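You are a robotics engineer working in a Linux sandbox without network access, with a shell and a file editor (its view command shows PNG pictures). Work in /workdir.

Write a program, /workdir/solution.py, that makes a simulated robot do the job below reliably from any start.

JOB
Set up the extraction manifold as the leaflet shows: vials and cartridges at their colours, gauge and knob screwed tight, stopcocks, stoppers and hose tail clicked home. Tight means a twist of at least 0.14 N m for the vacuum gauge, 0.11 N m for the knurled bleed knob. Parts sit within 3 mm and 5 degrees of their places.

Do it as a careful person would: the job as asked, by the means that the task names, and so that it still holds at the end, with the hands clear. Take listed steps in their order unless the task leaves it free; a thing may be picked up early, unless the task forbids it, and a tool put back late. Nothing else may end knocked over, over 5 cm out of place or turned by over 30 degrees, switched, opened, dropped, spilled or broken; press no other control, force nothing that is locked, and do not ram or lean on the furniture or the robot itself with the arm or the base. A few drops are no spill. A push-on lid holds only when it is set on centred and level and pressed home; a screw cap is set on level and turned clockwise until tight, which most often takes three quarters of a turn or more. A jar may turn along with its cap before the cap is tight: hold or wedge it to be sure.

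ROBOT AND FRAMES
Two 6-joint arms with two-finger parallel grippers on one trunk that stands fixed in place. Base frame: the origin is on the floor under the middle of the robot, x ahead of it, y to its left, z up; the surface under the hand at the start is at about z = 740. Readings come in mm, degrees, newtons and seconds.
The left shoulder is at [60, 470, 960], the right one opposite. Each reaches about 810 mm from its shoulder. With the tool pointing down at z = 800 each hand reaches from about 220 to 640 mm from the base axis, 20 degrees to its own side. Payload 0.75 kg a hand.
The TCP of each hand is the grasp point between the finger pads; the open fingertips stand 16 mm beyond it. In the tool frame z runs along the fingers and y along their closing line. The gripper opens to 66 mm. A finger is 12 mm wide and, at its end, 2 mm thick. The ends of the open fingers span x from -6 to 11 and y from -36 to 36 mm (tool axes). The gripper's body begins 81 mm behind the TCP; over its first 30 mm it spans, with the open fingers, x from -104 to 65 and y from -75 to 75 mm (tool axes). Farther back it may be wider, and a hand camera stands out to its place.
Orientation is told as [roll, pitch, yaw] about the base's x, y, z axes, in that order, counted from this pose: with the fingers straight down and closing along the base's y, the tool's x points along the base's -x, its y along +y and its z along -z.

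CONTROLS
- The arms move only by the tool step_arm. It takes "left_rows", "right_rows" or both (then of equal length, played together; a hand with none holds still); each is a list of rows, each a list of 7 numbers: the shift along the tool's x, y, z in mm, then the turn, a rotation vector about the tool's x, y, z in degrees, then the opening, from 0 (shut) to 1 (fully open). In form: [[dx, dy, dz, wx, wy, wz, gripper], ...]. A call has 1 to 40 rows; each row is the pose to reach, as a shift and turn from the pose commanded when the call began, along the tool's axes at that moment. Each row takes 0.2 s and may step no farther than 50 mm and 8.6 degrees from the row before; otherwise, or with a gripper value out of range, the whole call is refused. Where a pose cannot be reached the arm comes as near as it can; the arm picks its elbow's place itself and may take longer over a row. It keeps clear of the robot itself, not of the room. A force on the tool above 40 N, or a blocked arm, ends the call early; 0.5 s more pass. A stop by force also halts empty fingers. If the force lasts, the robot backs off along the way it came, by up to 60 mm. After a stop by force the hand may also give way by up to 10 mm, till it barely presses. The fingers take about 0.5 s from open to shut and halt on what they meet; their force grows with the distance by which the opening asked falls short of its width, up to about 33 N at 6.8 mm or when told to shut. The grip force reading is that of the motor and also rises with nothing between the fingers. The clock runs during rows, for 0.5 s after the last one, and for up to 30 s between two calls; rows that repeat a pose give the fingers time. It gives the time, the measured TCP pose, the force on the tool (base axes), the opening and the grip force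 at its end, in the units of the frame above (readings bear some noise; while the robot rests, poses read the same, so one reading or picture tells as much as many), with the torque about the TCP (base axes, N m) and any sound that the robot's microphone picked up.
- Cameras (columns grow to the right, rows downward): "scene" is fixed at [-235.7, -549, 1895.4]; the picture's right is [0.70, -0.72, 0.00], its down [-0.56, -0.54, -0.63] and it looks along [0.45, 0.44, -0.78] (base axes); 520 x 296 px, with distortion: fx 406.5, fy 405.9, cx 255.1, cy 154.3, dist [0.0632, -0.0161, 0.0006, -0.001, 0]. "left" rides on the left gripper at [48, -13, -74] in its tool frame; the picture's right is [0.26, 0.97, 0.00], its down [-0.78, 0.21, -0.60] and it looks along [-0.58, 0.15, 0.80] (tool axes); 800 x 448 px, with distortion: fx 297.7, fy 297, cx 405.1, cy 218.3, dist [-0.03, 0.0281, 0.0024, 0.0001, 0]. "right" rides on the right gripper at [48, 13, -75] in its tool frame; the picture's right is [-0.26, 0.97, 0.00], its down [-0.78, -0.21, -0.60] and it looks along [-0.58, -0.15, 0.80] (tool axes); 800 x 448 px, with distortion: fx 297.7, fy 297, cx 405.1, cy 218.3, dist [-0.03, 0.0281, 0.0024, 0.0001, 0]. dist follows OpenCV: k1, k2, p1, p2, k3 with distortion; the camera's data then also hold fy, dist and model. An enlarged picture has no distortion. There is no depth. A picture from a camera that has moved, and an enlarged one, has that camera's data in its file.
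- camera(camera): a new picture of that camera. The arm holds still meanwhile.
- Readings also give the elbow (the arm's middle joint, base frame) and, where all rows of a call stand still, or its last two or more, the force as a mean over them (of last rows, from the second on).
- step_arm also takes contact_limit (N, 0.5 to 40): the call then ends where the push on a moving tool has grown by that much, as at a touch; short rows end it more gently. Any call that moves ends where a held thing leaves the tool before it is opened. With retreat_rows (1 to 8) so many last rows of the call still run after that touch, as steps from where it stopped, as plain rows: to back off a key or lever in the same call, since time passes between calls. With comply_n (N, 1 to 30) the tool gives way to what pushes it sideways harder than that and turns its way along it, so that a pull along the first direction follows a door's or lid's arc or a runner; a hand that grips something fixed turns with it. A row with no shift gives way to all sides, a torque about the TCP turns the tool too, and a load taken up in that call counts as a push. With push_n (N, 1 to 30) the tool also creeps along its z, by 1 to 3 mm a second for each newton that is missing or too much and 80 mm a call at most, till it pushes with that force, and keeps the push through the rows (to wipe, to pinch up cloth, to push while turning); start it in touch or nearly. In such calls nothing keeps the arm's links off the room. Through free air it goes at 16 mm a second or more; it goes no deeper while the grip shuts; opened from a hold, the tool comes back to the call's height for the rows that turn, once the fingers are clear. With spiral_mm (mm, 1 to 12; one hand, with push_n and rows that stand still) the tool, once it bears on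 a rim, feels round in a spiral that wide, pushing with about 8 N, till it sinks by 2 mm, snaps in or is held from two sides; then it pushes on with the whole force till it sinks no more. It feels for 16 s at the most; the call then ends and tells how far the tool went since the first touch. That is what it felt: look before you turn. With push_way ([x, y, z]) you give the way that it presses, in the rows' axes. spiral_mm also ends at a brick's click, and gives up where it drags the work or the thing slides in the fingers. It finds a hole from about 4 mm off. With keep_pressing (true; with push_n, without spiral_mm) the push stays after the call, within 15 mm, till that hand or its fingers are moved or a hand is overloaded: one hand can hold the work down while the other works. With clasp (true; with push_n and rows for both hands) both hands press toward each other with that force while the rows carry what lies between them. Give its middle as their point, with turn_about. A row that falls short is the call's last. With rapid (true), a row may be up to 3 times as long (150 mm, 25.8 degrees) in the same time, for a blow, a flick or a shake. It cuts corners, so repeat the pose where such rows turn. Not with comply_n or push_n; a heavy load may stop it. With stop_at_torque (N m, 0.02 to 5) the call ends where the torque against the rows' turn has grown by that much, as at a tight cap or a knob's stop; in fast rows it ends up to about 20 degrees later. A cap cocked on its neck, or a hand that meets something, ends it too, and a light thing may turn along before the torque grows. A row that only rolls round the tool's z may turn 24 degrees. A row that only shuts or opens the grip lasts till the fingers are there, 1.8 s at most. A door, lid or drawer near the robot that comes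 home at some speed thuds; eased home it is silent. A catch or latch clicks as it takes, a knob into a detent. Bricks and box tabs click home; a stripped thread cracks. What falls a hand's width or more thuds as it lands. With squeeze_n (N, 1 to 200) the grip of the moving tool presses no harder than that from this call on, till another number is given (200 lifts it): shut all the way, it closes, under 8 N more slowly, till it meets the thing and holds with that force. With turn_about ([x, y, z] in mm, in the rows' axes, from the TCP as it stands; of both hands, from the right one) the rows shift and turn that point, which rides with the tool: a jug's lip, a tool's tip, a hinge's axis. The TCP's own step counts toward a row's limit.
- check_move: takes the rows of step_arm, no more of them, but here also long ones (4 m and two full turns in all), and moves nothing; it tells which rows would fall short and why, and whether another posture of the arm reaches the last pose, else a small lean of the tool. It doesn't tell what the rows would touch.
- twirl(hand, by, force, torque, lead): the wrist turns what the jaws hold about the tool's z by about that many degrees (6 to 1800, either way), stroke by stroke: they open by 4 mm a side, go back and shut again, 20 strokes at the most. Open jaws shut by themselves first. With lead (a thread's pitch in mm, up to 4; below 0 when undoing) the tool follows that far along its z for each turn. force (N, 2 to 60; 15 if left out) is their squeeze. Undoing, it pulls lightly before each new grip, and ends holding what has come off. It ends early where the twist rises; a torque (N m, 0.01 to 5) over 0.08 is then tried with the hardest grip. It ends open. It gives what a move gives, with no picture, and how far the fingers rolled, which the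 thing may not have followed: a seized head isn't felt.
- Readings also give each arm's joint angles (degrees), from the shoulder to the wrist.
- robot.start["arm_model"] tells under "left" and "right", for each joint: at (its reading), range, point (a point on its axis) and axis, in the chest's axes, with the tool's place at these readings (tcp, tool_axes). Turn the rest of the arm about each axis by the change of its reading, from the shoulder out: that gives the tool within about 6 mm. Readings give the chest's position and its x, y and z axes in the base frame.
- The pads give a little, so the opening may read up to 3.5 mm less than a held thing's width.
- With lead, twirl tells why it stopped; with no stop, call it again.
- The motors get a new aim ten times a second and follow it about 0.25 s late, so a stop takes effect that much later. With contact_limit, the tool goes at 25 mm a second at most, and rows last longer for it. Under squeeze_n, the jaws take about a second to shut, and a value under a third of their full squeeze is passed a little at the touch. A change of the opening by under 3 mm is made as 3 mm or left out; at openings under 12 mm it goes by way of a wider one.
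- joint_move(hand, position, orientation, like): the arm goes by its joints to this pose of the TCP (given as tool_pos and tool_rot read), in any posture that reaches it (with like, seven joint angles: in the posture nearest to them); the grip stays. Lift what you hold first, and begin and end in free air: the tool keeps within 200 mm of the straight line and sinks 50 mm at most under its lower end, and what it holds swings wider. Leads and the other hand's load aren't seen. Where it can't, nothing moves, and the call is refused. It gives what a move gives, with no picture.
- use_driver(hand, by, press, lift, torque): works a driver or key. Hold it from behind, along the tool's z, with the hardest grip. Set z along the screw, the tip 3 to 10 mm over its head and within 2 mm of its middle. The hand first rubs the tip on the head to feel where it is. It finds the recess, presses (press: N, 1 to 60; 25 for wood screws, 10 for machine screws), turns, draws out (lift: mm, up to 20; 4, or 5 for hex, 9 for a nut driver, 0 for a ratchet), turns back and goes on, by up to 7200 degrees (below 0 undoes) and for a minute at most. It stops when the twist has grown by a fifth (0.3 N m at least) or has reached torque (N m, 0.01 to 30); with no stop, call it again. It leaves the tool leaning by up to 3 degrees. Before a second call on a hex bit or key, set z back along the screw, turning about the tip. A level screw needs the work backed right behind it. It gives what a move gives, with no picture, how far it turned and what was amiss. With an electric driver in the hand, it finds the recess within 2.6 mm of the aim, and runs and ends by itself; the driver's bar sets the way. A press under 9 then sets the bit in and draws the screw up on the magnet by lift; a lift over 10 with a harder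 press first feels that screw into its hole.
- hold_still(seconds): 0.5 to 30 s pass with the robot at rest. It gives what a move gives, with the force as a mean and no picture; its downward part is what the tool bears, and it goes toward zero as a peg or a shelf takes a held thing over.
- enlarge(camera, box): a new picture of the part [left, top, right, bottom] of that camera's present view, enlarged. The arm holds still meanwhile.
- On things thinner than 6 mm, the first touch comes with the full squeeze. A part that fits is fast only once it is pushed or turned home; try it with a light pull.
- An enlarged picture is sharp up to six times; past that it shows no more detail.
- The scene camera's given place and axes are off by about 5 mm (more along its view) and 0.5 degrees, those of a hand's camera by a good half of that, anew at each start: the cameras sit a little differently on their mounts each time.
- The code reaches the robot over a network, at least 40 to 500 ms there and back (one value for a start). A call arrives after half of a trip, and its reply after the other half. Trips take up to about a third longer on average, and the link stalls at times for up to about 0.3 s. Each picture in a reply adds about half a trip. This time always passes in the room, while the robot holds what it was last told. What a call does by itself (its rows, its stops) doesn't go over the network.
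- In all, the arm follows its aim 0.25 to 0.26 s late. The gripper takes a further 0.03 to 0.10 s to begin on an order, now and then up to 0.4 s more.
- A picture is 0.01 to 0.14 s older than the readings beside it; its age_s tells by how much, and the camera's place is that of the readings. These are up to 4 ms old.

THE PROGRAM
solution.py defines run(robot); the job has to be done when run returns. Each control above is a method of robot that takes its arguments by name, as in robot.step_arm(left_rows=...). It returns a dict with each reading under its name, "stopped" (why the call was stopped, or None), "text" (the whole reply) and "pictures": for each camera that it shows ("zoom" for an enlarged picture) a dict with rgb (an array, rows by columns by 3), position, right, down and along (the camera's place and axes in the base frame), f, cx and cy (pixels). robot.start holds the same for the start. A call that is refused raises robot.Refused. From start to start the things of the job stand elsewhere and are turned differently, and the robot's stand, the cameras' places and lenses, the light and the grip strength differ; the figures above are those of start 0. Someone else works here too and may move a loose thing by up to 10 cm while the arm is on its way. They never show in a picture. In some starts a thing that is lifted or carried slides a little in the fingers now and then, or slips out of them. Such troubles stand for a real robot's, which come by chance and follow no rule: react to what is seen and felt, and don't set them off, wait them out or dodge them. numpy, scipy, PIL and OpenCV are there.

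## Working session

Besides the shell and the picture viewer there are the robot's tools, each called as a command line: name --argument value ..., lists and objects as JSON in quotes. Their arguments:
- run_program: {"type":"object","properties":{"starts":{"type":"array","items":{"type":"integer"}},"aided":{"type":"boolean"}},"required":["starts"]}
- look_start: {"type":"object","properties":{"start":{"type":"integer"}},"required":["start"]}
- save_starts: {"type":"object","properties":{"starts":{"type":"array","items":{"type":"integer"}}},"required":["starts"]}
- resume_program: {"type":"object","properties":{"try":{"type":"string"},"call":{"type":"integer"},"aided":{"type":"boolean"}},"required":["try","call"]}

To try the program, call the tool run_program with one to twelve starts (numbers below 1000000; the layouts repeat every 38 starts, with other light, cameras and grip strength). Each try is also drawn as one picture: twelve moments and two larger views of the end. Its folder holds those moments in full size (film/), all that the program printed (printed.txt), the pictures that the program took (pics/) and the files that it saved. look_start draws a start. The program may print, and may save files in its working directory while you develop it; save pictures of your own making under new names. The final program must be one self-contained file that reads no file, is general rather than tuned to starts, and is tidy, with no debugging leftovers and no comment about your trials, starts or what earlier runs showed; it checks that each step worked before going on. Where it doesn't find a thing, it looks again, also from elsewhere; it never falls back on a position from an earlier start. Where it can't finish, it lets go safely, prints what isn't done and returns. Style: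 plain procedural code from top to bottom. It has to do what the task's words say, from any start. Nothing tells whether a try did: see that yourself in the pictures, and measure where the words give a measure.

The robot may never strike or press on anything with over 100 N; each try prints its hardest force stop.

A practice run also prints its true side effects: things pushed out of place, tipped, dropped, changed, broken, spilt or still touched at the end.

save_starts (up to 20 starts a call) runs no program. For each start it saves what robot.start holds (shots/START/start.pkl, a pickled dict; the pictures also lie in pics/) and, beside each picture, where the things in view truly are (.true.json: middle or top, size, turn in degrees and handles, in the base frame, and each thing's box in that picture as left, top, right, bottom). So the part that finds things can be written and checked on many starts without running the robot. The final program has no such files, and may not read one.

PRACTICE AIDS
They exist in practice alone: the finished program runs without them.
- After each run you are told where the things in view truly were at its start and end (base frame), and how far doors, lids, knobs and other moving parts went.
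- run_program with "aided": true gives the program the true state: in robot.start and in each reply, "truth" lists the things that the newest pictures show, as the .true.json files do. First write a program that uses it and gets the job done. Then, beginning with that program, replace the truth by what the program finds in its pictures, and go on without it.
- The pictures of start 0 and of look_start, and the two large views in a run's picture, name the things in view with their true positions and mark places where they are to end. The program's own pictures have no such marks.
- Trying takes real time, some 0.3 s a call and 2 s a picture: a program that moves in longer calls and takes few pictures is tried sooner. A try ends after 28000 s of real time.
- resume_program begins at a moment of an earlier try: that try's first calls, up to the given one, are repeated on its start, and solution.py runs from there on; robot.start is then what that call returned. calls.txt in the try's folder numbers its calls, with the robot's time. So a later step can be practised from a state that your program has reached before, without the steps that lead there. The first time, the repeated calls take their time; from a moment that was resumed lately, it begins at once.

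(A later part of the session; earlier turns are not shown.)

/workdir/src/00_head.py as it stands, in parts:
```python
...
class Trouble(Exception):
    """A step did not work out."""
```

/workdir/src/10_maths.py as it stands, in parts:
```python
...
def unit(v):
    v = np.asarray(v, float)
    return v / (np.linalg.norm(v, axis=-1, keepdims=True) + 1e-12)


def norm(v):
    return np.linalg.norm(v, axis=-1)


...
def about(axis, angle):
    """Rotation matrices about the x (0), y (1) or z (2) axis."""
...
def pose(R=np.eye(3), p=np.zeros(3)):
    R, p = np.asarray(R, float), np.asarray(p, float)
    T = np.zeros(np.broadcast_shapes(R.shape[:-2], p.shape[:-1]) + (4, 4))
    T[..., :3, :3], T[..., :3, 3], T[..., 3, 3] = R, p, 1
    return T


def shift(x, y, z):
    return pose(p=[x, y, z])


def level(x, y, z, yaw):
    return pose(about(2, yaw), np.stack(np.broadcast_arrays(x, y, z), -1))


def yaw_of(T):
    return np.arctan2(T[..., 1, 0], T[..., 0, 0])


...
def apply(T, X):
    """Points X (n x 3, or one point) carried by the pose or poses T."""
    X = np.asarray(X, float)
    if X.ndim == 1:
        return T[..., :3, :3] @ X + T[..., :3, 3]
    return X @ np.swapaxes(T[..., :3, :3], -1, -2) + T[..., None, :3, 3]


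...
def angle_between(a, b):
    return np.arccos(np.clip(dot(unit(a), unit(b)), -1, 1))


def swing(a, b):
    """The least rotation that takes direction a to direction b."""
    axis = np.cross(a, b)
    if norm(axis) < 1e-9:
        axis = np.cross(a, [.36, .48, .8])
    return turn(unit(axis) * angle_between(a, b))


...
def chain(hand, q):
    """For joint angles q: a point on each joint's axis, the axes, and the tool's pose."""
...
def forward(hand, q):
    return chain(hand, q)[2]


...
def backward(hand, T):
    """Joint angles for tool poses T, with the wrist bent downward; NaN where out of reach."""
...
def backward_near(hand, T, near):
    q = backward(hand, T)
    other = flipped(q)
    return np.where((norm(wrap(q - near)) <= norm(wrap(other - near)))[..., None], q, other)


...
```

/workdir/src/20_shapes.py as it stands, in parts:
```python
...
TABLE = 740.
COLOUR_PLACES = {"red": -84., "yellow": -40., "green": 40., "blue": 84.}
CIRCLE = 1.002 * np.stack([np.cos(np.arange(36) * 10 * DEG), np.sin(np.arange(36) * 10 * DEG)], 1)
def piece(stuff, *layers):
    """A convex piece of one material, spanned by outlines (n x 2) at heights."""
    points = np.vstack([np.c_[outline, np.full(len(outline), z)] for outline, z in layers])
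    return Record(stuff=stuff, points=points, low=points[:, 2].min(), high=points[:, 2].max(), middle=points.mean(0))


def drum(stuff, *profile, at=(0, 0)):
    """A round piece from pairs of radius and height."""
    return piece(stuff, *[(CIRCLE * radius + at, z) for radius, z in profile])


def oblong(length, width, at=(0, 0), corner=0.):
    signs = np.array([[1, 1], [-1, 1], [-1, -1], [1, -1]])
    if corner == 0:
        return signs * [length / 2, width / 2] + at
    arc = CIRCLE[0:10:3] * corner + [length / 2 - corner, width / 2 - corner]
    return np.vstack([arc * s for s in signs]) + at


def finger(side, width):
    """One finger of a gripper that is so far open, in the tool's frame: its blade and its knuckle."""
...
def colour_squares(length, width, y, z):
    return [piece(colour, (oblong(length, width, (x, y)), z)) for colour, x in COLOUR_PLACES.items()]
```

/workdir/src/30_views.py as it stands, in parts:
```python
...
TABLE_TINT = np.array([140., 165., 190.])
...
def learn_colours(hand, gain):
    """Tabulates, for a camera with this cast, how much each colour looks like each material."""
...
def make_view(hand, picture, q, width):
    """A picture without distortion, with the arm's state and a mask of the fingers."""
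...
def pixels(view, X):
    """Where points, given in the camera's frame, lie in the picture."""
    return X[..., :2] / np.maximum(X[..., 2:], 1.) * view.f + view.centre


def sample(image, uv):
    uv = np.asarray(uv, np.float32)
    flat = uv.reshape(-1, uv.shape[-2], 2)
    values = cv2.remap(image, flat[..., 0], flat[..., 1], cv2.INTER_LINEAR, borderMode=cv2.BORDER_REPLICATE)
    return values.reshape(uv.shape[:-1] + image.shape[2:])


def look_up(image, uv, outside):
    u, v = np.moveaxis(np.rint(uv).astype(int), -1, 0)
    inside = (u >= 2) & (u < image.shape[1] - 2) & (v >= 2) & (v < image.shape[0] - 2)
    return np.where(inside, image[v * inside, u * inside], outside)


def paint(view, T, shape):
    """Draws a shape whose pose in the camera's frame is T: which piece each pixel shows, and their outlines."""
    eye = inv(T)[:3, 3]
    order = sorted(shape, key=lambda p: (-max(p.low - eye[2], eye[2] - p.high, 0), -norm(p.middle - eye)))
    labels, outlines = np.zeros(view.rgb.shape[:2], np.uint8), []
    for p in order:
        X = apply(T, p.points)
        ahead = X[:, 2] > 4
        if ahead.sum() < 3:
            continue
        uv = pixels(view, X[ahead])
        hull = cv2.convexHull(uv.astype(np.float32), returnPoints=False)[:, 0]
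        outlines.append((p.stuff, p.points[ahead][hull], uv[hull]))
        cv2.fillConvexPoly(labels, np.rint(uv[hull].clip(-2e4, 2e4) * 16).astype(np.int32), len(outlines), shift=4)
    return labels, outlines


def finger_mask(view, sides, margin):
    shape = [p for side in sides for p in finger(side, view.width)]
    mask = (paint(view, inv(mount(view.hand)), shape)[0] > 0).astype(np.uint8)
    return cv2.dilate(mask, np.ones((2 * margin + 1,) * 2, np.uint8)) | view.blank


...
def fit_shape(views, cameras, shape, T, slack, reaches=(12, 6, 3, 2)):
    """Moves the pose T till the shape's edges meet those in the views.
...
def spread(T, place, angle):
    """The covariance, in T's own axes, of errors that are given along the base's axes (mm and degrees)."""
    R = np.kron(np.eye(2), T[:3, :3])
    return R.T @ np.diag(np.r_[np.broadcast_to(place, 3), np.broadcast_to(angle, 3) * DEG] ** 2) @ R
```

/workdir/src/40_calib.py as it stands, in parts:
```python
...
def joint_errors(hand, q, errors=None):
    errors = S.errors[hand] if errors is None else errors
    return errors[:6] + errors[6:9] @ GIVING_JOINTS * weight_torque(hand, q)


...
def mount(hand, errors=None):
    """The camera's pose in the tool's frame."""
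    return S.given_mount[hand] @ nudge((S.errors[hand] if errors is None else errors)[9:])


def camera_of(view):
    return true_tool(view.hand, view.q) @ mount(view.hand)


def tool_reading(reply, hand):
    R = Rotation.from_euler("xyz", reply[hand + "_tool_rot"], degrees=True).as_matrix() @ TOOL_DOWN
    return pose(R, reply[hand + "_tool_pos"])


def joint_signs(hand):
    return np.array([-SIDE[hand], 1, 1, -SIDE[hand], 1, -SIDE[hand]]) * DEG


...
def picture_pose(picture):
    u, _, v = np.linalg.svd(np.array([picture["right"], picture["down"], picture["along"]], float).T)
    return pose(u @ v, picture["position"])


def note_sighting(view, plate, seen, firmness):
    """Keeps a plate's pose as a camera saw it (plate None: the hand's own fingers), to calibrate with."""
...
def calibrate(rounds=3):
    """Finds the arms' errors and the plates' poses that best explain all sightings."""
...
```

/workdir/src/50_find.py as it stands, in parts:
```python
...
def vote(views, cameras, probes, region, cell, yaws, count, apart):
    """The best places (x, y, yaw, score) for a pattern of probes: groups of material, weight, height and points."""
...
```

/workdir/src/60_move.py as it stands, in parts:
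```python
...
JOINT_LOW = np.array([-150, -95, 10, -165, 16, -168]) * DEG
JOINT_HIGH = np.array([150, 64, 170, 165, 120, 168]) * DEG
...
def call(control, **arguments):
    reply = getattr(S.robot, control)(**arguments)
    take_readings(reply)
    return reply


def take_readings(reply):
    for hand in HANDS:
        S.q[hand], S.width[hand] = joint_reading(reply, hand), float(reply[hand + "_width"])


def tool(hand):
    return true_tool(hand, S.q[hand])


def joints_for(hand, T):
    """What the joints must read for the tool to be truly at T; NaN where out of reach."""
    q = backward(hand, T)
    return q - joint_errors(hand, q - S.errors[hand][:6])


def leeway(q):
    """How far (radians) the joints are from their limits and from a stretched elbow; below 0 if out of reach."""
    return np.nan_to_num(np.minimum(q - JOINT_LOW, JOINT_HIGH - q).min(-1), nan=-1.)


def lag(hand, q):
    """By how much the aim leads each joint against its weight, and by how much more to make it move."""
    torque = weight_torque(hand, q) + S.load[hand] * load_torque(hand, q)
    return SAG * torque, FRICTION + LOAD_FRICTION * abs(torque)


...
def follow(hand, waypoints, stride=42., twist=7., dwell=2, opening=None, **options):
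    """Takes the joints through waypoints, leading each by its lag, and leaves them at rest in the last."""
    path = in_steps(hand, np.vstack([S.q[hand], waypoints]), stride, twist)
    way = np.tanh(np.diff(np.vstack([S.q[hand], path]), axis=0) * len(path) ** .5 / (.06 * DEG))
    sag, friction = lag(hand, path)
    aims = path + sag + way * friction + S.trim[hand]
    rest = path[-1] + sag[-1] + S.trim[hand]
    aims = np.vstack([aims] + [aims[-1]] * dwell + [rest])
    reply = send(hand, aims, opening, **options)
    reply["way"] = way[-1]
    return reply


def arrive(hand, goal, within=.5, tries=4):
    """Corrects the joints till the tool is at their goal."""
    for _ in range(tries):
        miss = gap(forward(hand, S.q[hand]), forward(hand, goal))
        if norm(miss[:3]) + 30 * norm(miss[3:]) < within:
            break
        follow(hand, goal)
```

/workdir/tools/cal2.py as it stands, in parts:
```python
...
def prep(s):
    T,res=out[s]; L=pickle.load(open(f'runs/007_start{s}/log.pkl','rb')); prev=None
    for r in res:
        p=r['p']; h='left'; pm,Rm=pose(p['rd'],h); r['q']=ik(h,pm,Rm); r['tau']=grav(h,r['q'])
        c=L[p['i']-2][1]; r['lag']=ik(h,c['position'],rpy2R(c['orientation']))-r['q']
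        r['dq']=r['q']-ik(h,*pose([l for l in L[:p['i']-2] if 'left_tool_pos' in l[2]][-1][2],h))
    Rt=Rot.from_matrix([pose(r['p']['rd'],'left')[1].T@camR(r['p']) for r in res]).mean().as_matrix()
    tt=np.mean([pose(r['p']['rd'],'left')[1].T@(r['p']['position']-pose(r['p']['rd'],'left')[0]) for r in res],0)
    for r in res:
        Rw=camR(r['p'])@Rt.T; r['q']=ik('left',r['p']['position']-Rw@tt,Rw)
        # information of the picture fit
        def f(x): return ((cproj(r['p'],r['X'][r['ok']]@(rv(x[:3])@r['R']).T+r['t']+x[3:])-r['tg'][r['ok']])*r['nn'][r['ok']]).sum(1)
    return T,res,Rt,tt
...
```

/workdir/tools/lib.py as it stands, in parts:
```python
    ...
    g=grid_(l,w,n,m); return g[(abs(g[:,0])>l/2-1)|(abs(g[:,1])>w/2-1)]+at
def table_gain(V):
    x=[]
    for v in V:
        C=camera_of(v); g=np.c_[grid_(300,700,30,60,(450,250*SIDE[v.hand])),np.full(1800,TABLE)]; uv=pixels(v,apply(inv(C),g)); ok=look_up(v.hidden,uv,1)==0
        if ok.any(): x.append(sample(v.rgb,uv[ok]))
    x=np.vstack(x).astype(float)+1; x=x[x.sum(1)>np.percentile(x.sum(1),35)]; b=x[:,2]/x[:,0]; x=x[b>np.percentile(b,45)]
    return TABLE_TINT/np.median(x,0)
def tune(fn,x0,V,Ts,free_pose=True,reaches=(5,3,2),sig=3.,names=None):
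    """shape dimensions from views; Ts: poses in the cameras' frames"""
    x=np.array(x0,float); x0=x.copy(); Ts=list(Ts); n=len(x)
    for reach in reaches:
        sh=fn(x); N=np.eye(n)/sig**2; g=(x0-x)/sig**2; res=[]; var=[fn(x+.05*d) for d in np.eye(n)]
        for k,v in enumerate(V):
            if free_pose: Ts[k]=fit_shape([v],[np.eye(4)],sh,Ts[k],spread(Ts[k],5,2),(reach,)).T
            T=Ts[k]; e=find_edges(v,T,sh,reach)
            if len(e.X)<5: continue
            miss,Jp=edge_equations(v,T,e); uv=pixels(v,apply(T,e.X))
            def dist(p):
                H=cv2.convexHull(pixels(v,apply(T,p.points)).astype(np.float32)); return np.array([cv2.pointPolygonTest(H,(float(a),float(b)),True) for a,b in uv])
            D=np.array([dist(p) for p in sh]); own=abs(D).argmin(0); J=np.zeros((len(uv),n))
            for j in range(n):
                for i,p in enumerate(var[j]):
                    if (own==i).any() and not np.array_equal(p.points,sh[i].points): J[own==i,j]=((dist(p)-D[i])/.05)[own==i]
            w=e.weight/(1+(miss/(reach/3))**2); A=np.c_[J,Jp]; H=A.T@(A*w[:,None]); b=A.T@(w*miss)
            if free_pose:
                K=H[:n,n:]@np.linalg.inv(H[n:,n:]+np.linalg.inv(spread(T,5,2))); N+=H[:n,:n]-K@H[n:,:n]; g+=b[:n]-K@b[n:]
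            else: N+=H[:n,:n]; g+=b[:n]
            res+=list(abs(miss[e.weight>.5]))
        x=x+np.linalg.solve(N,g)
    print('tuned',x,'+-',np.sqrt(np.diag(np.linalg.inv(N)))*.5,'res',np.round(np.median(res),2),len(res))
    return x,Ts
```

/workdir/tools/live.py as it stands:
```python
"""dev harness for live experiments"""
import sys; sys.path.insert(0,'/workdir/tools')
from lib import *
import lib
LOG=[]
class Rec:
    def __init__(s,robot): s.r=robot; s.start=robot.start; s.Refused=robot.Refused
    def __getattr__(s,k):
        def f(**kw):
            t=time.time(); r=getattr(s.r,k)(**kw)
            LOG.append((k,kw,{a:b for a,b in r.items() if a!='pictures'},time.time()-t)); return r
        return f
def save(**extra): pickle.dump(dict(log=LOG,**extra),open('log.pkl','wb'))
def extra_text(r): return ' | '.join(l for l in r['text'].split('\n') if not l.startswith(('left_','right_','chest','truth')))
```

run_program --starts '[0]' --aided true

```text
start 0: the program ran to its end; ended at 51 s after 34 calls; force stops 0; side effects: none; picture: runs/009_start0/film.png
truly, at the start (base frame, mm): glass manifold chamber middle [436.0, 187.0, 797.0], turned 65.0 degrees; vial carrier middle [283.0, 522.0, 788.0], turned -91.0 degrees; manifold cover middle [618.0, 541.0, 772.0], turned -147.0 degrees; red collection vial middle [382.0, 501.0, 786.0], turned 145.0 degrees; red extraction cartridge middle [442.0, -133.0, 790.0], turned -95.0 degrees; yellow collection vial middle [409.0, 657.0, 786.0], turned 171.0 degrees; yellow extraction cartridge middle [667.0, -170.0, 782.0], turned 42.0 degrees; green collection vial middle [391.0, 412.0, 786.0], turned -88.0 degrees; green extraction cartridge middle [544.0, -97.0, 782.0], turned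 -31.0 degrees; blue collection vial middle [448.0, 540.0, 786.0], turned -27.0 degrees; blue extraction cartridge middle [535.0, -164.0, 782.0], turned -137.0 degrees; stopcock middle [382.0, -84.0, 769.0], turned -95.0 degrees; stopcock middle [378.0, -127.0, 769.0], turned -95.0 degrees; stopcock middle [375.0, -171.0, 769.0], turned -95.0 degrees; stopcock middle [556.0, -351.0, 745.0], turned -31.0 degrees; port stopper middle [326.0, -79.0, 763.0], turned -95.0 degrees
truly, at the end (base frame, mm): glass manifold chamber middle [436.0, 187.0, 797.0], turned 65.0 degrees; vial carrier middle [283.0, 522.0, 788.0], turned -91.0 degrees; manifold cover middle [618.0, 541.0, 772.0], turned -147.0 degrees; red collection vial middle [382.0, 501.0, 786.0], turned 145.0 degrees; red extraction cartridge middle [442.0, -133.0, 790.0], turned -95.0 degrees; yellow collection vial middle [409.0, 657.0, 786.0], turned 171.0 degrees; yellow extraction cartridge middle [667.0, -170.0, 782.0], turned 42.0 degrees; green collection vial middle [391.0, 412.0, 786.0], turned -88.0 degrees; green extraction cartridge middle [544.0, -97.0, 782.0], turned -31.0 degrees; blue collection vial middle [448.0, 540.0, 786.0], turned -27.0 degrees; blue extraction cartridge middle [535.0, -164.0, 782.0], turned -137.0 degrees; stopcock middle [382.0, -84.0, 769.0], turned -95.0 degrees; stopcock middle [378.0, -127.0, 769.0], turned -95.0 degrees; stopcock middle [375.0, -171.0, 769.0], turned -95.0 degrees; stopcock middle [556.0, -351.0, 745.0], turned -31.0 degrees; port stopper middle [326.0, -79.0, 763.0], turned -95.0 degrees
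go 3.5 [ 0.41 -0.89  0.25 -0.9  -0.34  0.76] [ 0.47 -0.17 -4.51] 
hold 6.3 [ 0.39 -0.88  0.15 -0.88 -0.29  0.8 ] [ 0.21 -0.35 -5.  ] 
hold 9.1 [ 0.38 -0.9   0.06 -0.87 -0.28  0.79] [-0.14 -0.57 -5.6 ] 
hold 12.0 [ 0.36 -0.91  0.03 -0.86 -0.27  0.77] [-0.2  -0.7  -5.79] 
same 13.0 [ 0.35 -0.91  0.02 -0.86 -0.26  0.77] [-0.17 -0.79 -5.89] 
   cam [ 0.28 -0.91  0.04 -0.79 -0.23  0.65]
same 14.5 [ 0.33 -0.91 -0.   -0.82 -0.26  0.75] [-0.26 -0.81 -5.99] 
   cam [ 0.26 -0.92  0.03 -0.78 -0.22  0.64]
same 16.0 [ 0.33 -0.92 -0.02 -0.82 -0.23  0.75] [-0.25 -0.8  -6.1 ] 
   cam [ 0.26 -0.93  0.02 -0.78 -0.22  0.65]
go 18.5 [ 0.43 -0.66 -0.1  -1.1  -0.3   0.52] [-1.47 -1.35 -4.72] 
     way [-1.   -0.98  1.    1.   -1.   -0.9 ]
  fix 20.1 [ 0.25 -0.62  0.04 -0.94 -0.12  0.7 ] [ 0.07 -1.37 -3.82] 
   cam [ 0.25 -0.61  0.04 -0.87 -0.1   0.58]
go 22.4 [ 0.41 -0.82  0.04 -0.95 -0.28  0.81] [-0.65 -0.56 -4.6 ] 
     way [-1. -1.  1.  1.  1. -1.]
  fix 24.1 [ 0.43 -0.81 -0.05 -1.05 -0.11  0.9 ] [-0.45 -0.59 -4.91] 
   cam [ 0.35 -0.78 -0.08 -0.98 -0.06  0.8 ]
go 26.4 [ 0.36 -0.95  0.   -1.2  -0.19  0.9 ] [-0.06 -1.23 -5.7 ] 
     way [-1.  1. -1.  1.  1. -1.]
  fix 28.0 [ 0.31 -0.94 -0.02 -0.98 -0.1   0.83] [-0.06 -0.82 -5.77] 
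   cam [ 0.28 -0.94 -0.02 -0.93 -0.04  0.77]
go 30.1 [ 0.37 -0.39 -0.08 -0.94 -0.35  0.58] [-1.16 -1.13 -2.66] 
     way [ 0.98  1.    1.    1.   -1.   -0.98]
  fix 31.7 [ 0.39 -0.41 -0.11 -0.93 -0.12  0.49] [-0.68 -0.68 -2.88] 
   cam [ 0.33 -0.36 -0.1  -0.86 -0.15  0.42]
go 34.6 [ 0.67 -0.7  -0.07 -0.88 -0.56  0.57] [-1.96  0.64 -3.43] 
     way [-1. -1.  1.  1.  1. -1.]
  fix 36.6 [ 0.54 -0.61 -0.12 -0.76 -0.08  0.55] [-0.7   1.01 -3.28] 
   cam [ 0.52 -0.55 -0.15 -0.72 -0.1   0.52]
go 39.3 [ 0.37 -0.7  -0.33 -0.77 -0.02  0.46] [-1.21  0.06 -5.31] 
     way [ 1.  1. -1. -1.  1.  1.]
  fix 41.4 [ 0.4  -0.66 -0.25 -0.8  -0.02  0.48] [-0.84  0.22 -4.62] 
   cam [ 0.42 -0.68 -0.19 -0.74 -0.04  0.42]
go 43.9 [ 0.46 -0.46  0.18 -0.98 -0.32  0.72] [ 0.43 -0.11 -1.35] 
     way [ 1.  1.  1.  1. -1.  1.]
  fix 45.9 [ 0.39 -0.47 -0.1  -0.77 -0.32  0.7 ] [-1.17 -0.28 -2.84] 
   cam [ 0.37 -0.44 -0.14 -0.73 -0.26  0.65]
go 48.4 [ 0.38 -0.26  0.02 -0.97 -0.25  0.9 ] [ 0.06 -0.87 -1.03] 
     way [-1.    1.    1.    1.    1.    0.97]
  fix 50.4 [ 0.4  -0.31 -0.11 -0.77 -0.14  0.44] [-0.62 -0.12 -1.95] 
   cam [ 0.39 -0.29 -0.1  -0.71 -0.13  0.37]
```

```bash
cd /workdir && python3 - <<'E'
import pickle,numpy as np
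P=np.array([[*S['left_tool_pos'],*S['right_tool_pos'],*S['left_tool_rot'],S['left_width']] for S in (pickle.load(open(f'shots/{s}/start.pkl','rb')) for s in range(38))])
print(P.min(0),P.max(0))
import json,glob
for s in range(38):
    for f in glob.glob(f'shots/{s}/pics/*.true.json'):
        for o in json.load(open(f))['things']:
            if 'leaf' in o['name']: print(s,o)
s=open('src/20_shapes.py').read()
s=s.replace('''    return Record(stuff=stuff, points=points, low=points[:, 2].min(), high=points[:, 2].max(), middle=points.mean(0))''','''    least, most = points.min(0), points.max(0)
    return Record(stuff=stuff, points=points, low=least[2], high=most[2], middle=(least + most) / 2,
                  half=(most - least) / 2, round=len(layers[0][0]) == len(CIRCLE))''')
s=s.replace('''"""A convex piece of one material, spanned''','''"""A convex piece of one material (None: not looked for), spanned''')
s+='''

def block(length, width, low, high, at=(0, 0), stuff=None):
    return piece(stuff, (oblong(length, width, at), low), (oblong(length, width, at), high))


def lattice(length, width, columns, rows, at=(0, 0), hollow=False):
    points = np.stack(np.meshgrid(np.linspace(-.5, .5, columns), np.linspace(-.5, .5, rows)), -1).reshape(-1, 2)
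    return points[(abs(points).max(1) > .49) | (not hollow)] * [length, width] + at


def rest(name, height, probes, tilt=np.eye(3), round=False):
    """A way for a thing to rest: its pose above the spot that it rests on, and the probes that find it so."""
    return Record(name=name, T=pose(tilt, [0, 0, height]), probes=probes, round=round)


PORTS = {colour: (x, 0.) for colour, x in COLOUR_PLACES.items()}
SPARE_PORTS = [(-62., 36.), (62., 36.)]
STUDS = {"gauge": (180.3, 28.6), "knob": (161.5, -32.7), "hose tail": (208.3, -32.7)}
TRAY_HOLES = [(x, y) for y in (90, 30) for x in (-66, -22, 22, 66)] + [(-66, -30), (-22, -30)]
TRAY_TOP, BLOCK_TOP, RIM, COVER_TOP, COVER_UNDERSIDE, CARRIER_TOP = 18., 40., 115., 36., 26., 42.

SHAPES = {
    "chamber": [plate("block", 108, 110, 0, BLOCK_TOP, 2.5, at=(174, 0)),
                drum("brass", (3.8, BLOCK_TOP), (3.8, BLOCK_TOP + 11), at=STUDS["gauge"]),
                drum("brass", (4, BLOCK_TOP), (4, BLOCK_TOP + 9.5), at=STUDS["knob"]),
                drum("steel", (2.8, BLOCK_TOP), (2.8, BLOCK_TOP + 8), at=STUDS["hose tail"]),
                block(240, 110, 0, 8), *[block(240, 5, 0, RIM, (0, y)) for y in (-52.5, 52.5)],
                *[block(5, 110, 0, RIM, (x, 0)) for x in (-117.5, 117.5)]],
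    "cover": [plate("white", 240, 110, COVER_UNDERSIDE, COVER_TOP, 2), *colour_squares(26, 24, -36, COVER_TOP + .1),
              drum("black", (11.9, COVER_TOP + .2), (11.9, 60), (10, 63)),
              *[drum("hole", (2.8, 45), at=at) for at in [*PORTS.values(), *SPARE_PORTS]],
              *[drum(None, (6, COVER_TOP), (6, 45), at=at) for at in [*PORTS.values(), *SPARE_PORTS]],
              block(220, 90, 0, COVER_UNDERSIDE)],
    "carrier": [plate("white", 220, 90, CARRIER_TOP - 2, CARRIER_TOP, .3, 6), *colour_squares(26, 18, -31, CARRIER_TOP + .01),
                *[drum("hole", (14.7, CARRIER_TOP + .01), at=at) for at in PORTS.values()],
                drum(None, (9, CARRIER_TOP), (9, 96)), block(220, 90, 0, CARRIER_TOP)],
    "tray": [plate("tray", 180, 240, 0, TRAY_TOP, .8, 8), *[drum("black", (2.9, TRAY_TOP + .01), at=at) for at in TRAY_HOLES]],
    "leaflet": [block(420, 297, -1, 0, stuff="pale"), block(420, 297, -70, -1)],
}
LEAFLET_LEAN = about(0, 63 * DEG)
RESTS = {
    "chamber": [rest("upright", 0, [
        ("block", 1, BLOCK_TOP, lattice(70, 85, 4, 4, (178, 0))),
        ("table", .7, BLOCK_TOP, np.r_[lattice(70, 150, 3, 2, (180, 0)), lattice(0, 80, 1, 3, (248, 0))]),
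        ("brass", .4, BLOCK_TOP + 7, [STUDS["gauge"]]), ("brass", .4, BLOCK_TOP + 7, [STUDS["knob"]]),
        ("glass", .3, 60, lattice(180, 60, 4, 2))])],
    "cover": [rest("upright", 0, [
        ("white", 1, COVER_TOP, lattice(225, 98, 6, 3, hollow=True)), ("white", -1, COVER_TOP, lattice(270, 140, 6, 3, hollow=True)),
        ("black", .4, 55, [(0, 0)]), *[(c, .4, COVER_TOP, [(x, -36)]) for c, x in COLOUR_PLACES.items()]])],
    "carrier": [rest("upright", 0, [
        ("white", 1, CARRIER_TOP, lattice(208, 78, 6, 3, hollow=True)), ("white", -1, CARRIER_TOP, lattice(245, 115, 6, 3, hollow=True)),
        ("black", -.8, 55, [(0, 0)]), *[(c, .4, CARRIER_TOP, [(x, -31)]) for c, x in COLOUR_PLACES.items()]])],
    "tray": [rest("upright", 0, [
        ("tray", 1, TRAY_TOP, lattice(160, 220, 5, 6)), ("table", .7, TRAY_TOP, lattice(215, 275, 5, 6, hollow=True))])],
    "leaflet": [rest("upright", 132.3, [
        *[("pale", .25, 132.3 + y * np.sin(63 * DEG), lattice(400, 0, 9, 1, (0, y * np.cos(63 * DEG)))) for y in (-138, -70, 30, 138)],
        ("table", .5, 0, lattice(400, 0, 9, 1, (0, -82))), ("pale", -.4, 30, lattice(450, 0, 2, 1, (0, -52)))], LEAFLET_LEAN)],
}
'''
open('src/20_shapes.py','w').write(s)
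s=open('src/30_views.py').read()
s=s.replace("order = sorted(shape, key=lambda p: (-max(p.low - eye[2], eye[2] - p.high, 0), -norm(p.middle - eye)))","order = sorted((p for p in shape if p.stuff),\n                   key=lambda p: (-max(p.low - eye[2], eye[2] - p.high, 0), -norm(p.middle - eye)))")
open('src/30_views.py','w').write(s)
s=open('src/60_move.py').read()
s=s.replace('''    reply["way"] = way[-1]
''','''    if not reply["stopped"] and not options:
        S.trim[hand] = S.trim[hand] + .8 * np.clip(path[-1] - S.q[hand], -DEG, DEG)
''')
s=s.replace('''def arrive(''','''def resync(hand):
    """Gives the arm an absolute aim again, where it stands in free air."""
    S.aim[hand], S.trim[hand] = S.q[hand] + lag(hand, S.q[hand])[0], np.zeros(6)
    T = forward(hand, S.aim[hand])
    angles = Rotation.from_matrix(T[:3, :3] @ TOOL_DOWN).as_euler("xyz", degrees=True)
    try:
        call("joint_move", hand=hand, position=T[:3, 3].tolist(), orientation=angles.tolist(),
             like=np.insert(S.aim[hand] / joint_signs(hand), 2, 0).tolist())
    except S.robot.Refused:
        pass


def arrive(''')
open('src/60_move.py','w').write(s)
E
cat > src/65_room.py <<'E'


# ------------------------------------------------------------------ keeping clear

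FAR = 60.
HAND_BODY = np.array([*[(x, y, -97, 17) for x in (-14, 18) for y in range(-60, 61, 20)],
                      *[(x, y, z, 19) for x in (-45, -66, -86) for y in (-10, 10) for z in (-100, -128)],
                      (48, -13, -82, 17), (48, 13, -82, 17), (30, 0, -110, 22),
                      (0, 0, -130, 42), (0, 0, -165, 42), (0, 0, -200, 38)], float)
STAND = Record(T=np.eye(4), shape=[block(600, 1400, 0, 835, (-115, 0))])
WALL = Record(T=np.eye(4), shape=[block(200, 3000, 0, 1300, (980, 0))])


def hand_balls(width):
    """Balls (x, y, z, radius) that cover the gripper, in the tool's frame."""
    balls = []
    for z in (16.5, 11, 4, -4, -13, -24, -36, -46, -57, -68, -79):
        x0, x1, y0, y1 = (np.interp(-z, [-16.5, 38, 46, 57, 68, 80], sizes) for sizes in (
            [-2.7, -21.3, -24, -26, -28, -28], [7.2, 18, 26, 34, 28, 26], [0, 5, 6, 6, 6, 6], [1.7, 25.7, 28, 31, 33, 33]))
        section = lattice(x1 - x0, y1 - y0, 3 if z > -10 else 4, 2, ((x0 + x1) / 2, (width + y0 + y1) / 2))
        balls += [(x, side * y, z, 0) for x, y in section for side in (-1, 1)]
    return np.vstack([balls, HAND_BODY])


def thing_balls(thing):
    """Balls that cover a thing, in its own frame."""
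    balls = []
    for p in thing.shape:
        if p.round:
            radius = min(p.half[0], p.half[2] + 3)
            rim = CIRCLE[::6] * (p.half[0] - radius) if p.half[0] > radius + 1 else np.zeros((1, 2))
            balls += [(*(p.middle[:2] + at), z, radius) for at in rim for z in np.linspace(p.low, p.high, 2 + int(p.half[2] / 8))]
        elif p.half[2] > 0:
            outline = lattice(*2 * p.half[:2], *(2 + p.half[:2] // 8).astype(int), p.middle[:2], hollow=True)
            balls += [(*at, z, 0) for at in outline for z in (p.low, p.high)]
    return np.array(balls)


def distance_to(thing, X):
    """Signed distance from points (n x 3) to a thing."""
    X = apply(inv(thing.T), X).astype(np.float32)
    least = np.full(len(X), 1e3, np.float32)
    for p in thing.shape:
        if p.half[2] > 0:
            x, y, z = abs(X - p.middle.astype(np.float32)).T
            if p.round:
                flat = np.hypot(x, y) - p.half[0]
            else:
                x, y = x - p.half[0], y - p.half[1]
                flat = np.hypot(x.clip(0), y.clip(0)) + np.maximum(x, y).clip(None, 0)
            z = z - p.half[2]
            least = np.minimum(least, np.hypot(flat.clip(0), z.clip(0)) + np.maximum(flat, z).clip(None, 0))
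    return least


def bounds(thing):
    X = apply(thing.T, np.vstack([p.points for p in thing.shape]))
    return X.min(0), X.max(0)


def clearance(X, radii, things, floor=TABLE):
    """For each set of balls (n x m x 3), its least distance from the things and the table, up to FAR."""
    radii = np.broadcast_to(radii, X.shape[:2])
    least = np.minimum(X[..., 2] - radii - floor, FAR)
    for thing in things:
        low, high = bounds(thing)
        near = X[..., 2] - radii - least.min(1, keepdims=True) < high[2]
        for k in (0, 1):
            near &= abs(X[..., k] - (low[k] + high[k]) / 2) - radii < (high[k] - low[k]) / 2 + FAR
        if near.any():
            least[near] = np.minimum(least[near], distance_to(thing, X[near]) - radii[near])
    return least.min(1)


def obstacles(*but):
    held = [h.thing for h in S.held.values() if h]
    return [t for t in [STAND, WALL, *S.unknown, *S.things] if not any(t is b for b in [*but, *held])]


def arm_balls(hand, q, width=None, laden=True):
    """Balls that cover the forearm, the hand and what it holds: their middles (n x m x 3) and radii."""
    balls = hand_balls(S.width[hand] if width is None else width)
    held = S.held[hand]
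    if held and laden:
        own = thing_balls(held.thing)
        balls = np.vstack([balls, np.c_[apply(held.grip, own[:, :3]), own[:, 3]]])
    points, _, T = chain(hand, q + joint_errors(hand, q))
    share = np.linspace(0, .85, 6)[:, None]
    forearm = points[:, 2:3] * (1 - share) + points[:, 3:4] * share
    return np.concatenate([apply(T, balls[:, :3]), forearm], 1), np.r_[balls[:, 3], np.full(6, 36.)]


def room_at(hand, q, but=(), width=None, laden=True):
    """How much room the arm has at each of the joint angles q (n x 6)."""
    X, radii = arm_balls(hand, q, width, laden)
    room = clearance(X, radii, obstacles(*but))
    Y, others = arm_balls(OTHER[hand], S.q[OTHER[hand]][None])
    Y, others, X, radii = Y[0, ::5], others[::5], X[:, ::5], radii[::5]
    apart = np.sqrt(np.maximum(dot(X, X)[..., None] + dot(Y, Y) - 2 * X @ Y.T, 0)) - radii[:, None] - others
    return np.minimum(room, apart.min((1, 2)) - 40)


def raised(hand, q, height):
    """Joint angles with the tool up to so much higher, drawn in toward the shoulder where it must be."""
    T = forward(hand, q)
    inward = unit((SHOULDER[hand] - T[:3, 3]) * [1, 1, 0])
    for up, back in ((1, 0), (1, .3), (1, .6), (.6, .6), (.3, .6)):
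        higher = backward(hand, shift(*height * (up * EZ + back * inward)) @ T)
        if leeway(higher) > 0:
            return higher
    return q


def find_way(hand, goal, margin=22.):
    """Waypoints through free air from where the arm is to the goal."""
    start = S.q[hand]
    ends = room_at(hand, np.array([start, goal]))
    tips = forward(hand, np.array([start, goal]))[:, :3, 3]

    def free(a, b):
        q = np.linspace(a, b, 3 + int(abs(b - a) @ [20, 20, 16, 9, 9, 5]))
        need = np.minimum(margin, (ends - 2.5 + .2 * norm(forward(hand, q)[:, None, :3, 3] - tips)).min(1))
        return (room_at(hand, q) >= need).all()

    if free(start, goal):
        return [goal]
    for height in (50, 110, 180, 260):
        first, last = raised(hand, start, height), raised(hand, goal, height)
        for way in ([start, first, goal], [start, last, goal], [start, first, last, goal]):
            if all(free(a, b) for a, b in zip(way[:-1], way[1:])):
                return way[1:]
    trees = [[[start]], [[goal]]]
    for turn_number in range(400):
        tree, other = trees[turn_number % 2], trees[1 - turn_number % 2]
        lure = np.clip((start + goal) / 2 + S.random.normal(size=6) * [.5, .5, .4, .5, .5, .9] - [0, .3, 0, 0, 0, 0], JOINT_LOW, JOINT_HIGH)
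        branch = min(tree, key=lambda b: norm(b[-1] - lure))
        step = branch[-1] + (lure - branch[-1]) * min(1, S.random.uniform(.15, .8) / norm(lure - branch[-1]))
        if free(branch[-1], step):
            tree.append(branch + [step])
            meeting = min(other, key=lambda b: norm(b[-1] - step))
            if free(step, meeting[-1]):
                way = tree[-1] + meeting[::-1]
                return (way[::-1] if turn_number % 2 else way)[1:]
    raise Trouble(f"no free way for the {hand} arm")


def travel(hand, goal, **pace):
    reply = follow(hand, np.array(find_way(hand, goal)), **pace)
    if reply["stopped"]:
        resync(hand)
        raise Trouble(f"the {hand} arm was stopped on its way: {reply['stopped']}")
E
cat > src/70_survey.py <<'E'


# ------------------------------------------------------------------ looking about

CLEAR_RAY = unit([0, -.42, 1])  # a line of sight, in the camera's frame, that passes well over the fingertips
PLATES = ("chamber", "tray", "cover", "carrier")


def take_view(hand, point=None, zoom=1.):
    """A new picture from a hand's camera, enlarged about a point if one is given."""
    if point is None:
        picture = S.robot.camera(camera=hand)["pictures"][hand]
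    else:
        plain = S.lens[hand]
        size = np.array([800, 448]) / zoom
        middle = pixels(plain, apply(inv(tool(hand) @ mount(hand)), point))
        corner = np.clip(middle - size / 2, 0, [800, 448] - size)
        picture = S.robot.enlarge(camera=hand, box=np.r_[corner, corner + size].astype(int).tolist())["pictures"]["zoom"]
    q = backward_near(hand, picture_pose(picture) @ inv(S.given_mount[hand]), S.q[hand])
    return make_view(hand, picture, q if np.isfinite(q).all() else S.q[hand], S.width[hand])


def viewpoints(hand, point, distances, steepest=50, count=500, but=()):
    """Joint angles from which the camera has a free sight of a point, and the directions that it looks in."""
    slant = steepest * DEG * np.sqrt(S.random.uniform(0, 1, count))
    R = (about(2, S.random.uniform(-np.pi, np.pi, count)) @ about(1, slant) @ about(2, S.random.uniform(-np.pi, np.pi, count))
         @ TOOL_DOWN @ swing(mount(hand)[:3, :3] @ CLEAR_RAY, EZ))
    sight = R @ mount(hand)[:3, :3] @ CLEAR_RAY
    eye = point - sight * S.random.uniform(*distances, count)[:, None]
    q = joints_for(hand, pose(R, eye - R @ mount(hand)[:3, 3]))
    good = np.flatnonzero((leeway(q) > 4 * DEG) & (abs(q[:, 3]) < 110 * DEG))
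    if len(good):
        line = np.linspace(point - 25 * sight[good], eye[good], 30, axis=1)
        good = good[(room_at(hand, q[good]) > 30) & (clearance(line, 0, obstacles(*S.unknown, *but)) > 4)]
    return q[good], sight[good]


def effort(hand, q):
    return (abs(q - S.q[hand]) * [2, 2, 1.5, 1, 1, .7]).max(-1)


def view_point(hand, point, distances, zoom, unlike=(), steepest=50, but=()):
    """Looks at a point from a handy place, in a direction unlike those given. None if the arm can't."""
    q, sight = viewpoints(hand, point, distances, steepest, but=but)
    if len(q) == 0:
        return None
    cost = effort(hand, q) + 1.5 * angle_between(sight, -EZ)
    for earlier in unlike:
        cost = cost + 8 * np.maximum(40 * DEG - angle_between(sight, earlier), 0)
    travel(hand, q[cost.argmin()], dwell=1)
    view = take_view(hand, point if zoom > 1 else None, zoom)
    view.sight = sight[cost.argmin()]
    return view


def table_gain(views):
    """The factors that turn the table's colour in these views into the usual one."""
    colours = []
    for view in views:
        spots = np.c_[lattice(300, 700, 30, 60, (430, 250 * SIDE[view.hand])), np.full(1800, TABLE)]
        uv = pixels(view, apply(inv(camera_of(view)), spots))
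        colours.append(sample(view.rgb, uv)[look_up(view.hidden, uv, 1) == 0] + 1.)
    colours = np.vstack(colours)
    colours = colours[colours.sum(1) > np.percentile(colours.sum(1), 35)]
    blueness = colours[:, 2] / colours[:, 0]
    return TABLE_TINT / np.median(colours[blueness > np.percentile(blueness, 45)], 0)


def sight_fingers(hand):
    """Tells from the open fingertips how the camera sits on the hand."""
    view = take_view(hand, apply(tool(hand), [2, 0, 12]), 2.6)
    view.hidden = view.blank
    blades = [finger(side, view.width)[0] for side in (-1, 1)]
    fit = fit_shape([view], [mount(hand)], blades, np.eye(4), spread(np.eye(4), 6, .3), (60, 30, 12, 6, 3, 2))
    if fit.share > .65:
        note_sighting(view, None, inv(mount(hand)) @ fit.T, fit.firmness)
        calibrate()
    return fit.share > .65


def settle(plate, T, height=TABLE, exact=True):
    """Notes that a plate has come to rest in a new place."""
    plate.T = level(*T[:2, 3], height, yaw_of(T))
    plate.stay = Record(T=plate.T, height=height, slack=spread(plate.T, [100, 100, .3 if exact else 2], [.1, .1, 50] if exact else [1, 1, 50]))


def seek_plate(kind, view, region, height=TABLE):
    """The best fit of a plate to one view, or None."""
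    camera, mode = camera_of(view), RESTS[kind][0]
    probes = [(stuff, weight, z + height, points) for stuff, weight, z, points in mode.probes]
    fits = []
    for x, y, yaw, score in vote([view], [camera], probes, region, 4, np.arange(72) * 5 * DEG, 2, 40):
        for half_turn in (0, np.pi) if kind == "tray" else (0,):
            if score > .7:
                T = level(x, y, height, yaw + half_turn)
                fits.append(fit_shape([view], [camera], SHAPES[kind], T, spread(T, [15, 15, 30], 4), (14, 9, 5, 3, 2)))
    best = max(fits, key=lambda f: f.share * f.counts[0] ** .3, default=None)
    return best if best and best.share > .55 and best.counts[0] > 50 else None


def record(view, plate, fit):
    note_sighting(view, plate, inv(camera_of(view)) @ fit.T, fit.firmness)
    calibrate()
    for thing in S.things:
        if thing.kind in PLATES:
            thing.T = thing.stay.T


def sight_plate(view, plate):
    """Finds a known plate in a view and calibrates with it; tells whether it was seen."""
    wide = not S.calibrated
    fit = fit_shape([view], [camera_of(view)], plate.shape, plate.T, spread(plate.T, 12, 3), (20, 12, 6, 3, 2) if wide else (8, 4, 2))
    if fit.share < .55 and fit.counts[0] > 50:
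        fit = seek_plate(plate.kind, view, plate.T[:2, 3] + [[-120], [120]], plate.stay.height) or fit
    seen = fit.share > .55 and fit.counts[0] > 50
    if seen:
        record(view, plate, fit)
    print("   sight", view.hand, plate.kind, round(fit.share, 2), fit.counts[0], round(S.sightings[-1].misfit, 1), gap(plate.T, fit.T) * [1, 1, 1, 57, 57, 57])
    return seen


def known(kind):
    return [t for t in S.things if t.kind == kind]


def middle_of(thing):
    return apply(thing.T, thing.shape[0].middle + [0, 0, thing.shape[0].half[2]] if thing.kind in PLATES else thing.middle)


def find_plates():
    """Overlooks the bench from high up till the four plates are found."""
    spots = {"left": [(420, 560), (430, 200), (600, 450), (300, 450), (480, 0), (450, 750)],
             "right": [(400, -200), (450, 50), (500, -350), (350, -80), (450, 200), (300, -300)]}
    for hand in HANDS:
        views = [view_point(hand, np.array([*spot, TABLE]), (430, 480), 1, steepest=25) for spot in spots[hand][:2]]
        learn_colours(hand, table_gain([v for v in views if v]))
        for spot in spots[hand]:
            if sight_fingers(hand):
                break
            view_point(hand, np.array([*spot, TABLE]), (300, 400), 1, steepest=25)
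        S.views += [v for v in views if v]
    for attempt in range(12):
        for kind in PLATES:
            if not known(kind):
                fits = [(seek_plate(kind, v, BENCH), v) for v in S.views[-4 if attempt == 0 else -2:]]
                fits = [(fit, v) for fit, v in fits if fit]
                if fits:
                    fit, view = max(fits, key=lambda f: f[0].share * f[0].counts[0] ** .3)
                    plate = Record(kind=kind, name=kind, shape=SHAPES[kind], finder=view.hand)
                    settle(plate, fit.T)
                    S.things.append(plate)
                    print("found", kind, attempt, view.hand, fit.share, fit.counts, fit.T[:3, 3], yaw_of(fit.T) / DEG)
                    record(view, plate, fit)
        if all(known(kind) for kind in PLATES):
            return
        for hand in HANDS:
            spot = spots[hand][(attempt + 2) % 6]
            S.views.append(view_point(hand, np.array([*spot, TABLE]), (330, 480), 1, steepest=30) or S.views[-1])
    raise Trouble("not found: " + ", ".join(kind for kind in PLATES if not known(kind)))


def calibrate_arm(hand, count):
    """Looks at the plates from many postures, each as unlike the earlier ones as can be."""
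    plates = [t for t in S.things if t.kind in PLATES]
    choices = [(plate, q) for plate in plates
               for q in viewpoints(hand, middle_of(plate), (190, 300), 50, 400, [plate])[0][:80]]
    if not choices:
        return
    angles = np.array([q for _, q in choices]) * [1.5, 1.5, 1.5, 1, 1, .6]
    picks = [int(effort(hand, np.array([q for _, q in choices])).argmin())]
    while len(picks) < count:
        taken = np.array([sum(choices[k][0] is plate for k in picks) for plate, _ in choices])
        picks.append(int((norm(angles[:, None] - angles[picks]).min(1) / (1 + .15 * taken)).argmax()))
    while picks:
        plate, q = choices[picks.pop(int(np.argmin([effort(hand, choices[k][1]) for k in picks])))]
        travel(hand, q, dwell=1)
        view = take_view(hand, middle_of(plate), 1.6)
        sight_plate(view, plate)
        S.views.append(view)


def park(hand):
    R = about(2, SIDE[hand] * .5) @ TOOL_DOWN
    travel(hand, backward(hand, pose(R, [270, SIDE[hand] * 560, 1080])), dwell=0)


def begin(robot):
    start = robot.start
    S.__dict__.clear()
    S.robot, S.random = robot, np.random.default_rng(1)
    S.q, S.width, S.aim, S.trim, S.gain, S.likeness = {}, {}, {}, {}, {}, {}
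    S.errors = {h: np.zeros(len(ARM_SLACK)) for h in HANDS}
    S.held, S.load = dict.fromkeys(HANDS), dict.fromkeys(HANDS, 0.)
    S.things, S.views, S.sightings, S.calibrated, S.shyness = [], [], [], False, .01
    S.unknown = [Record(T=np.eye(4), shape=[block(700, 2000, 0, 875, (540, 0)), block(300, 1000, 0, 1025, (740, 150))])]
    take_readings(start)
    S.opening = dict.fromkeys(HANDS, FULL_OPENING)
    S.given_mount = {h: inv(tool_reading(start, h)) @ picture_pose(start["pictures"][h]) for h in HANDS}
    S.lens = {h: Record(f=start["pictures"][h]["f"], centre=np.array([start["pictures"][h][c] for c in ("cx", "cy")])) for h in HANDS}
    for hand in HANDS:
        resync(hand)
    for hand in HANDS:
        park(hand)
E
cat >> tools/live.py <<'E'
ALL=[]
_take=take_view
def _logged(*a,**k):
    v=_take(*a,**k); v.n=len(ALL); v.tag=getattr(S,'tag',''); v.truth=LOG[-1][2].get('truth')
    d={a:b for a,b in v.__dict__.items() if a not in('rgb','hidden','maps','blank')}; d['png']=cv2.imencode('.png',v.rgb,[cv2.IMWRITE_PNG_COMPRESSION,1])[1]; d['blank']=np.packbits(v.blank); d['call']=len(LOG); ALL.append(d); return v
lib.take_view=take_view=_logged
def dump(**extra):
    st={k:v for k,v in S.__dict__.items() if k not in('robot','views','likeness')}
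    pickle.dump(dict(log=LOG,views=ALL,state=st,kept=[v.n for v in S.views],truth=S.robot.start.get('truth'),**extra),open('log.pkl','wb'))
def truth_of(name): return [o for o in S.robot.start['truth'] if name in o['name']]
E
cat >> tools/lib.py <<'E'
def restore(run):
    D=pickle.load(open(f'/workdir/runs/{run}/log.pkl','rb')); S.__dict__.clear(); S.__dict__.update(D['state']); S.likeness={}
    for h in S.gain: learn_colours(h,S.gain[h])
    V=[]
    for d in D['views']:
        v=Record(**{k:x for k,x in d.items() if k not in('png','blank')}); v.rgb=cv2.imdecode(d['png'],1); v.blank=np.unpackbits(d['blank']).reshape(448,800); v.maps={}; v.hidden=finger_mask(v,(-1,1),3); V.append(v)
    S.views=[V[k] for k in D['kept']]
    for t in S.things: t.shape=SHAPES[t.kind] if t.kind in SHAPES else t.shape
    return D,V
E
python3 - <<'E'
s=open('/workdir/tools/lib.py').read()
a=s.index('def table_gain'); b=s.index('def tune'); s=s[:a]+s[b:]
open('/workdir/tools/lib.py','w').write(s)
E
cat > solution.py <<'E'
import sys; sys.path.insert(0,'/workdir/tools')
from live import *
import traceback
def run(robot):
    try:
        begin(Rec(robot)); find_plates()
        park('right'); calibrate_arm('left',12); park('left'); calibrate_arm('right',10); S.calibrated=True; calibrate(5)
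        for h in HANDS: print(h,S.errors[h]*np.r_[[57.3]*9,1,1,1,[57.3]*3])
        print('misfit',np.array([s.misfit for s in S.sightings]))
        for t in S.things: print(t.kind,t.T[:3,3],apply(t.T,[54,0,0]) if t.kind=='chamber' else '',yaw_of(t.T)/DEG)
        print('cpu',time.process_time(),'time',LOG[-2][2].get('time_s'))
    except Exception: traceback.print_exc(file=sys.stdout)
    dump()
E
```

```text
[ 2.641e+02  2.040e+01  9.806e+02  2.707e+02 -3.899e+02  9.810e+02
  3.000e-01  3.000e-01 -2.000e-01  6.590e+01] [ 3.9070e+02  3.0730e+02  1.1071e+03  4.4530e+02 -4.3000e+01  1.1112e+03
  8.0000e-01  6.0000e-01  0.0000e+00  6.6100e+01]
```

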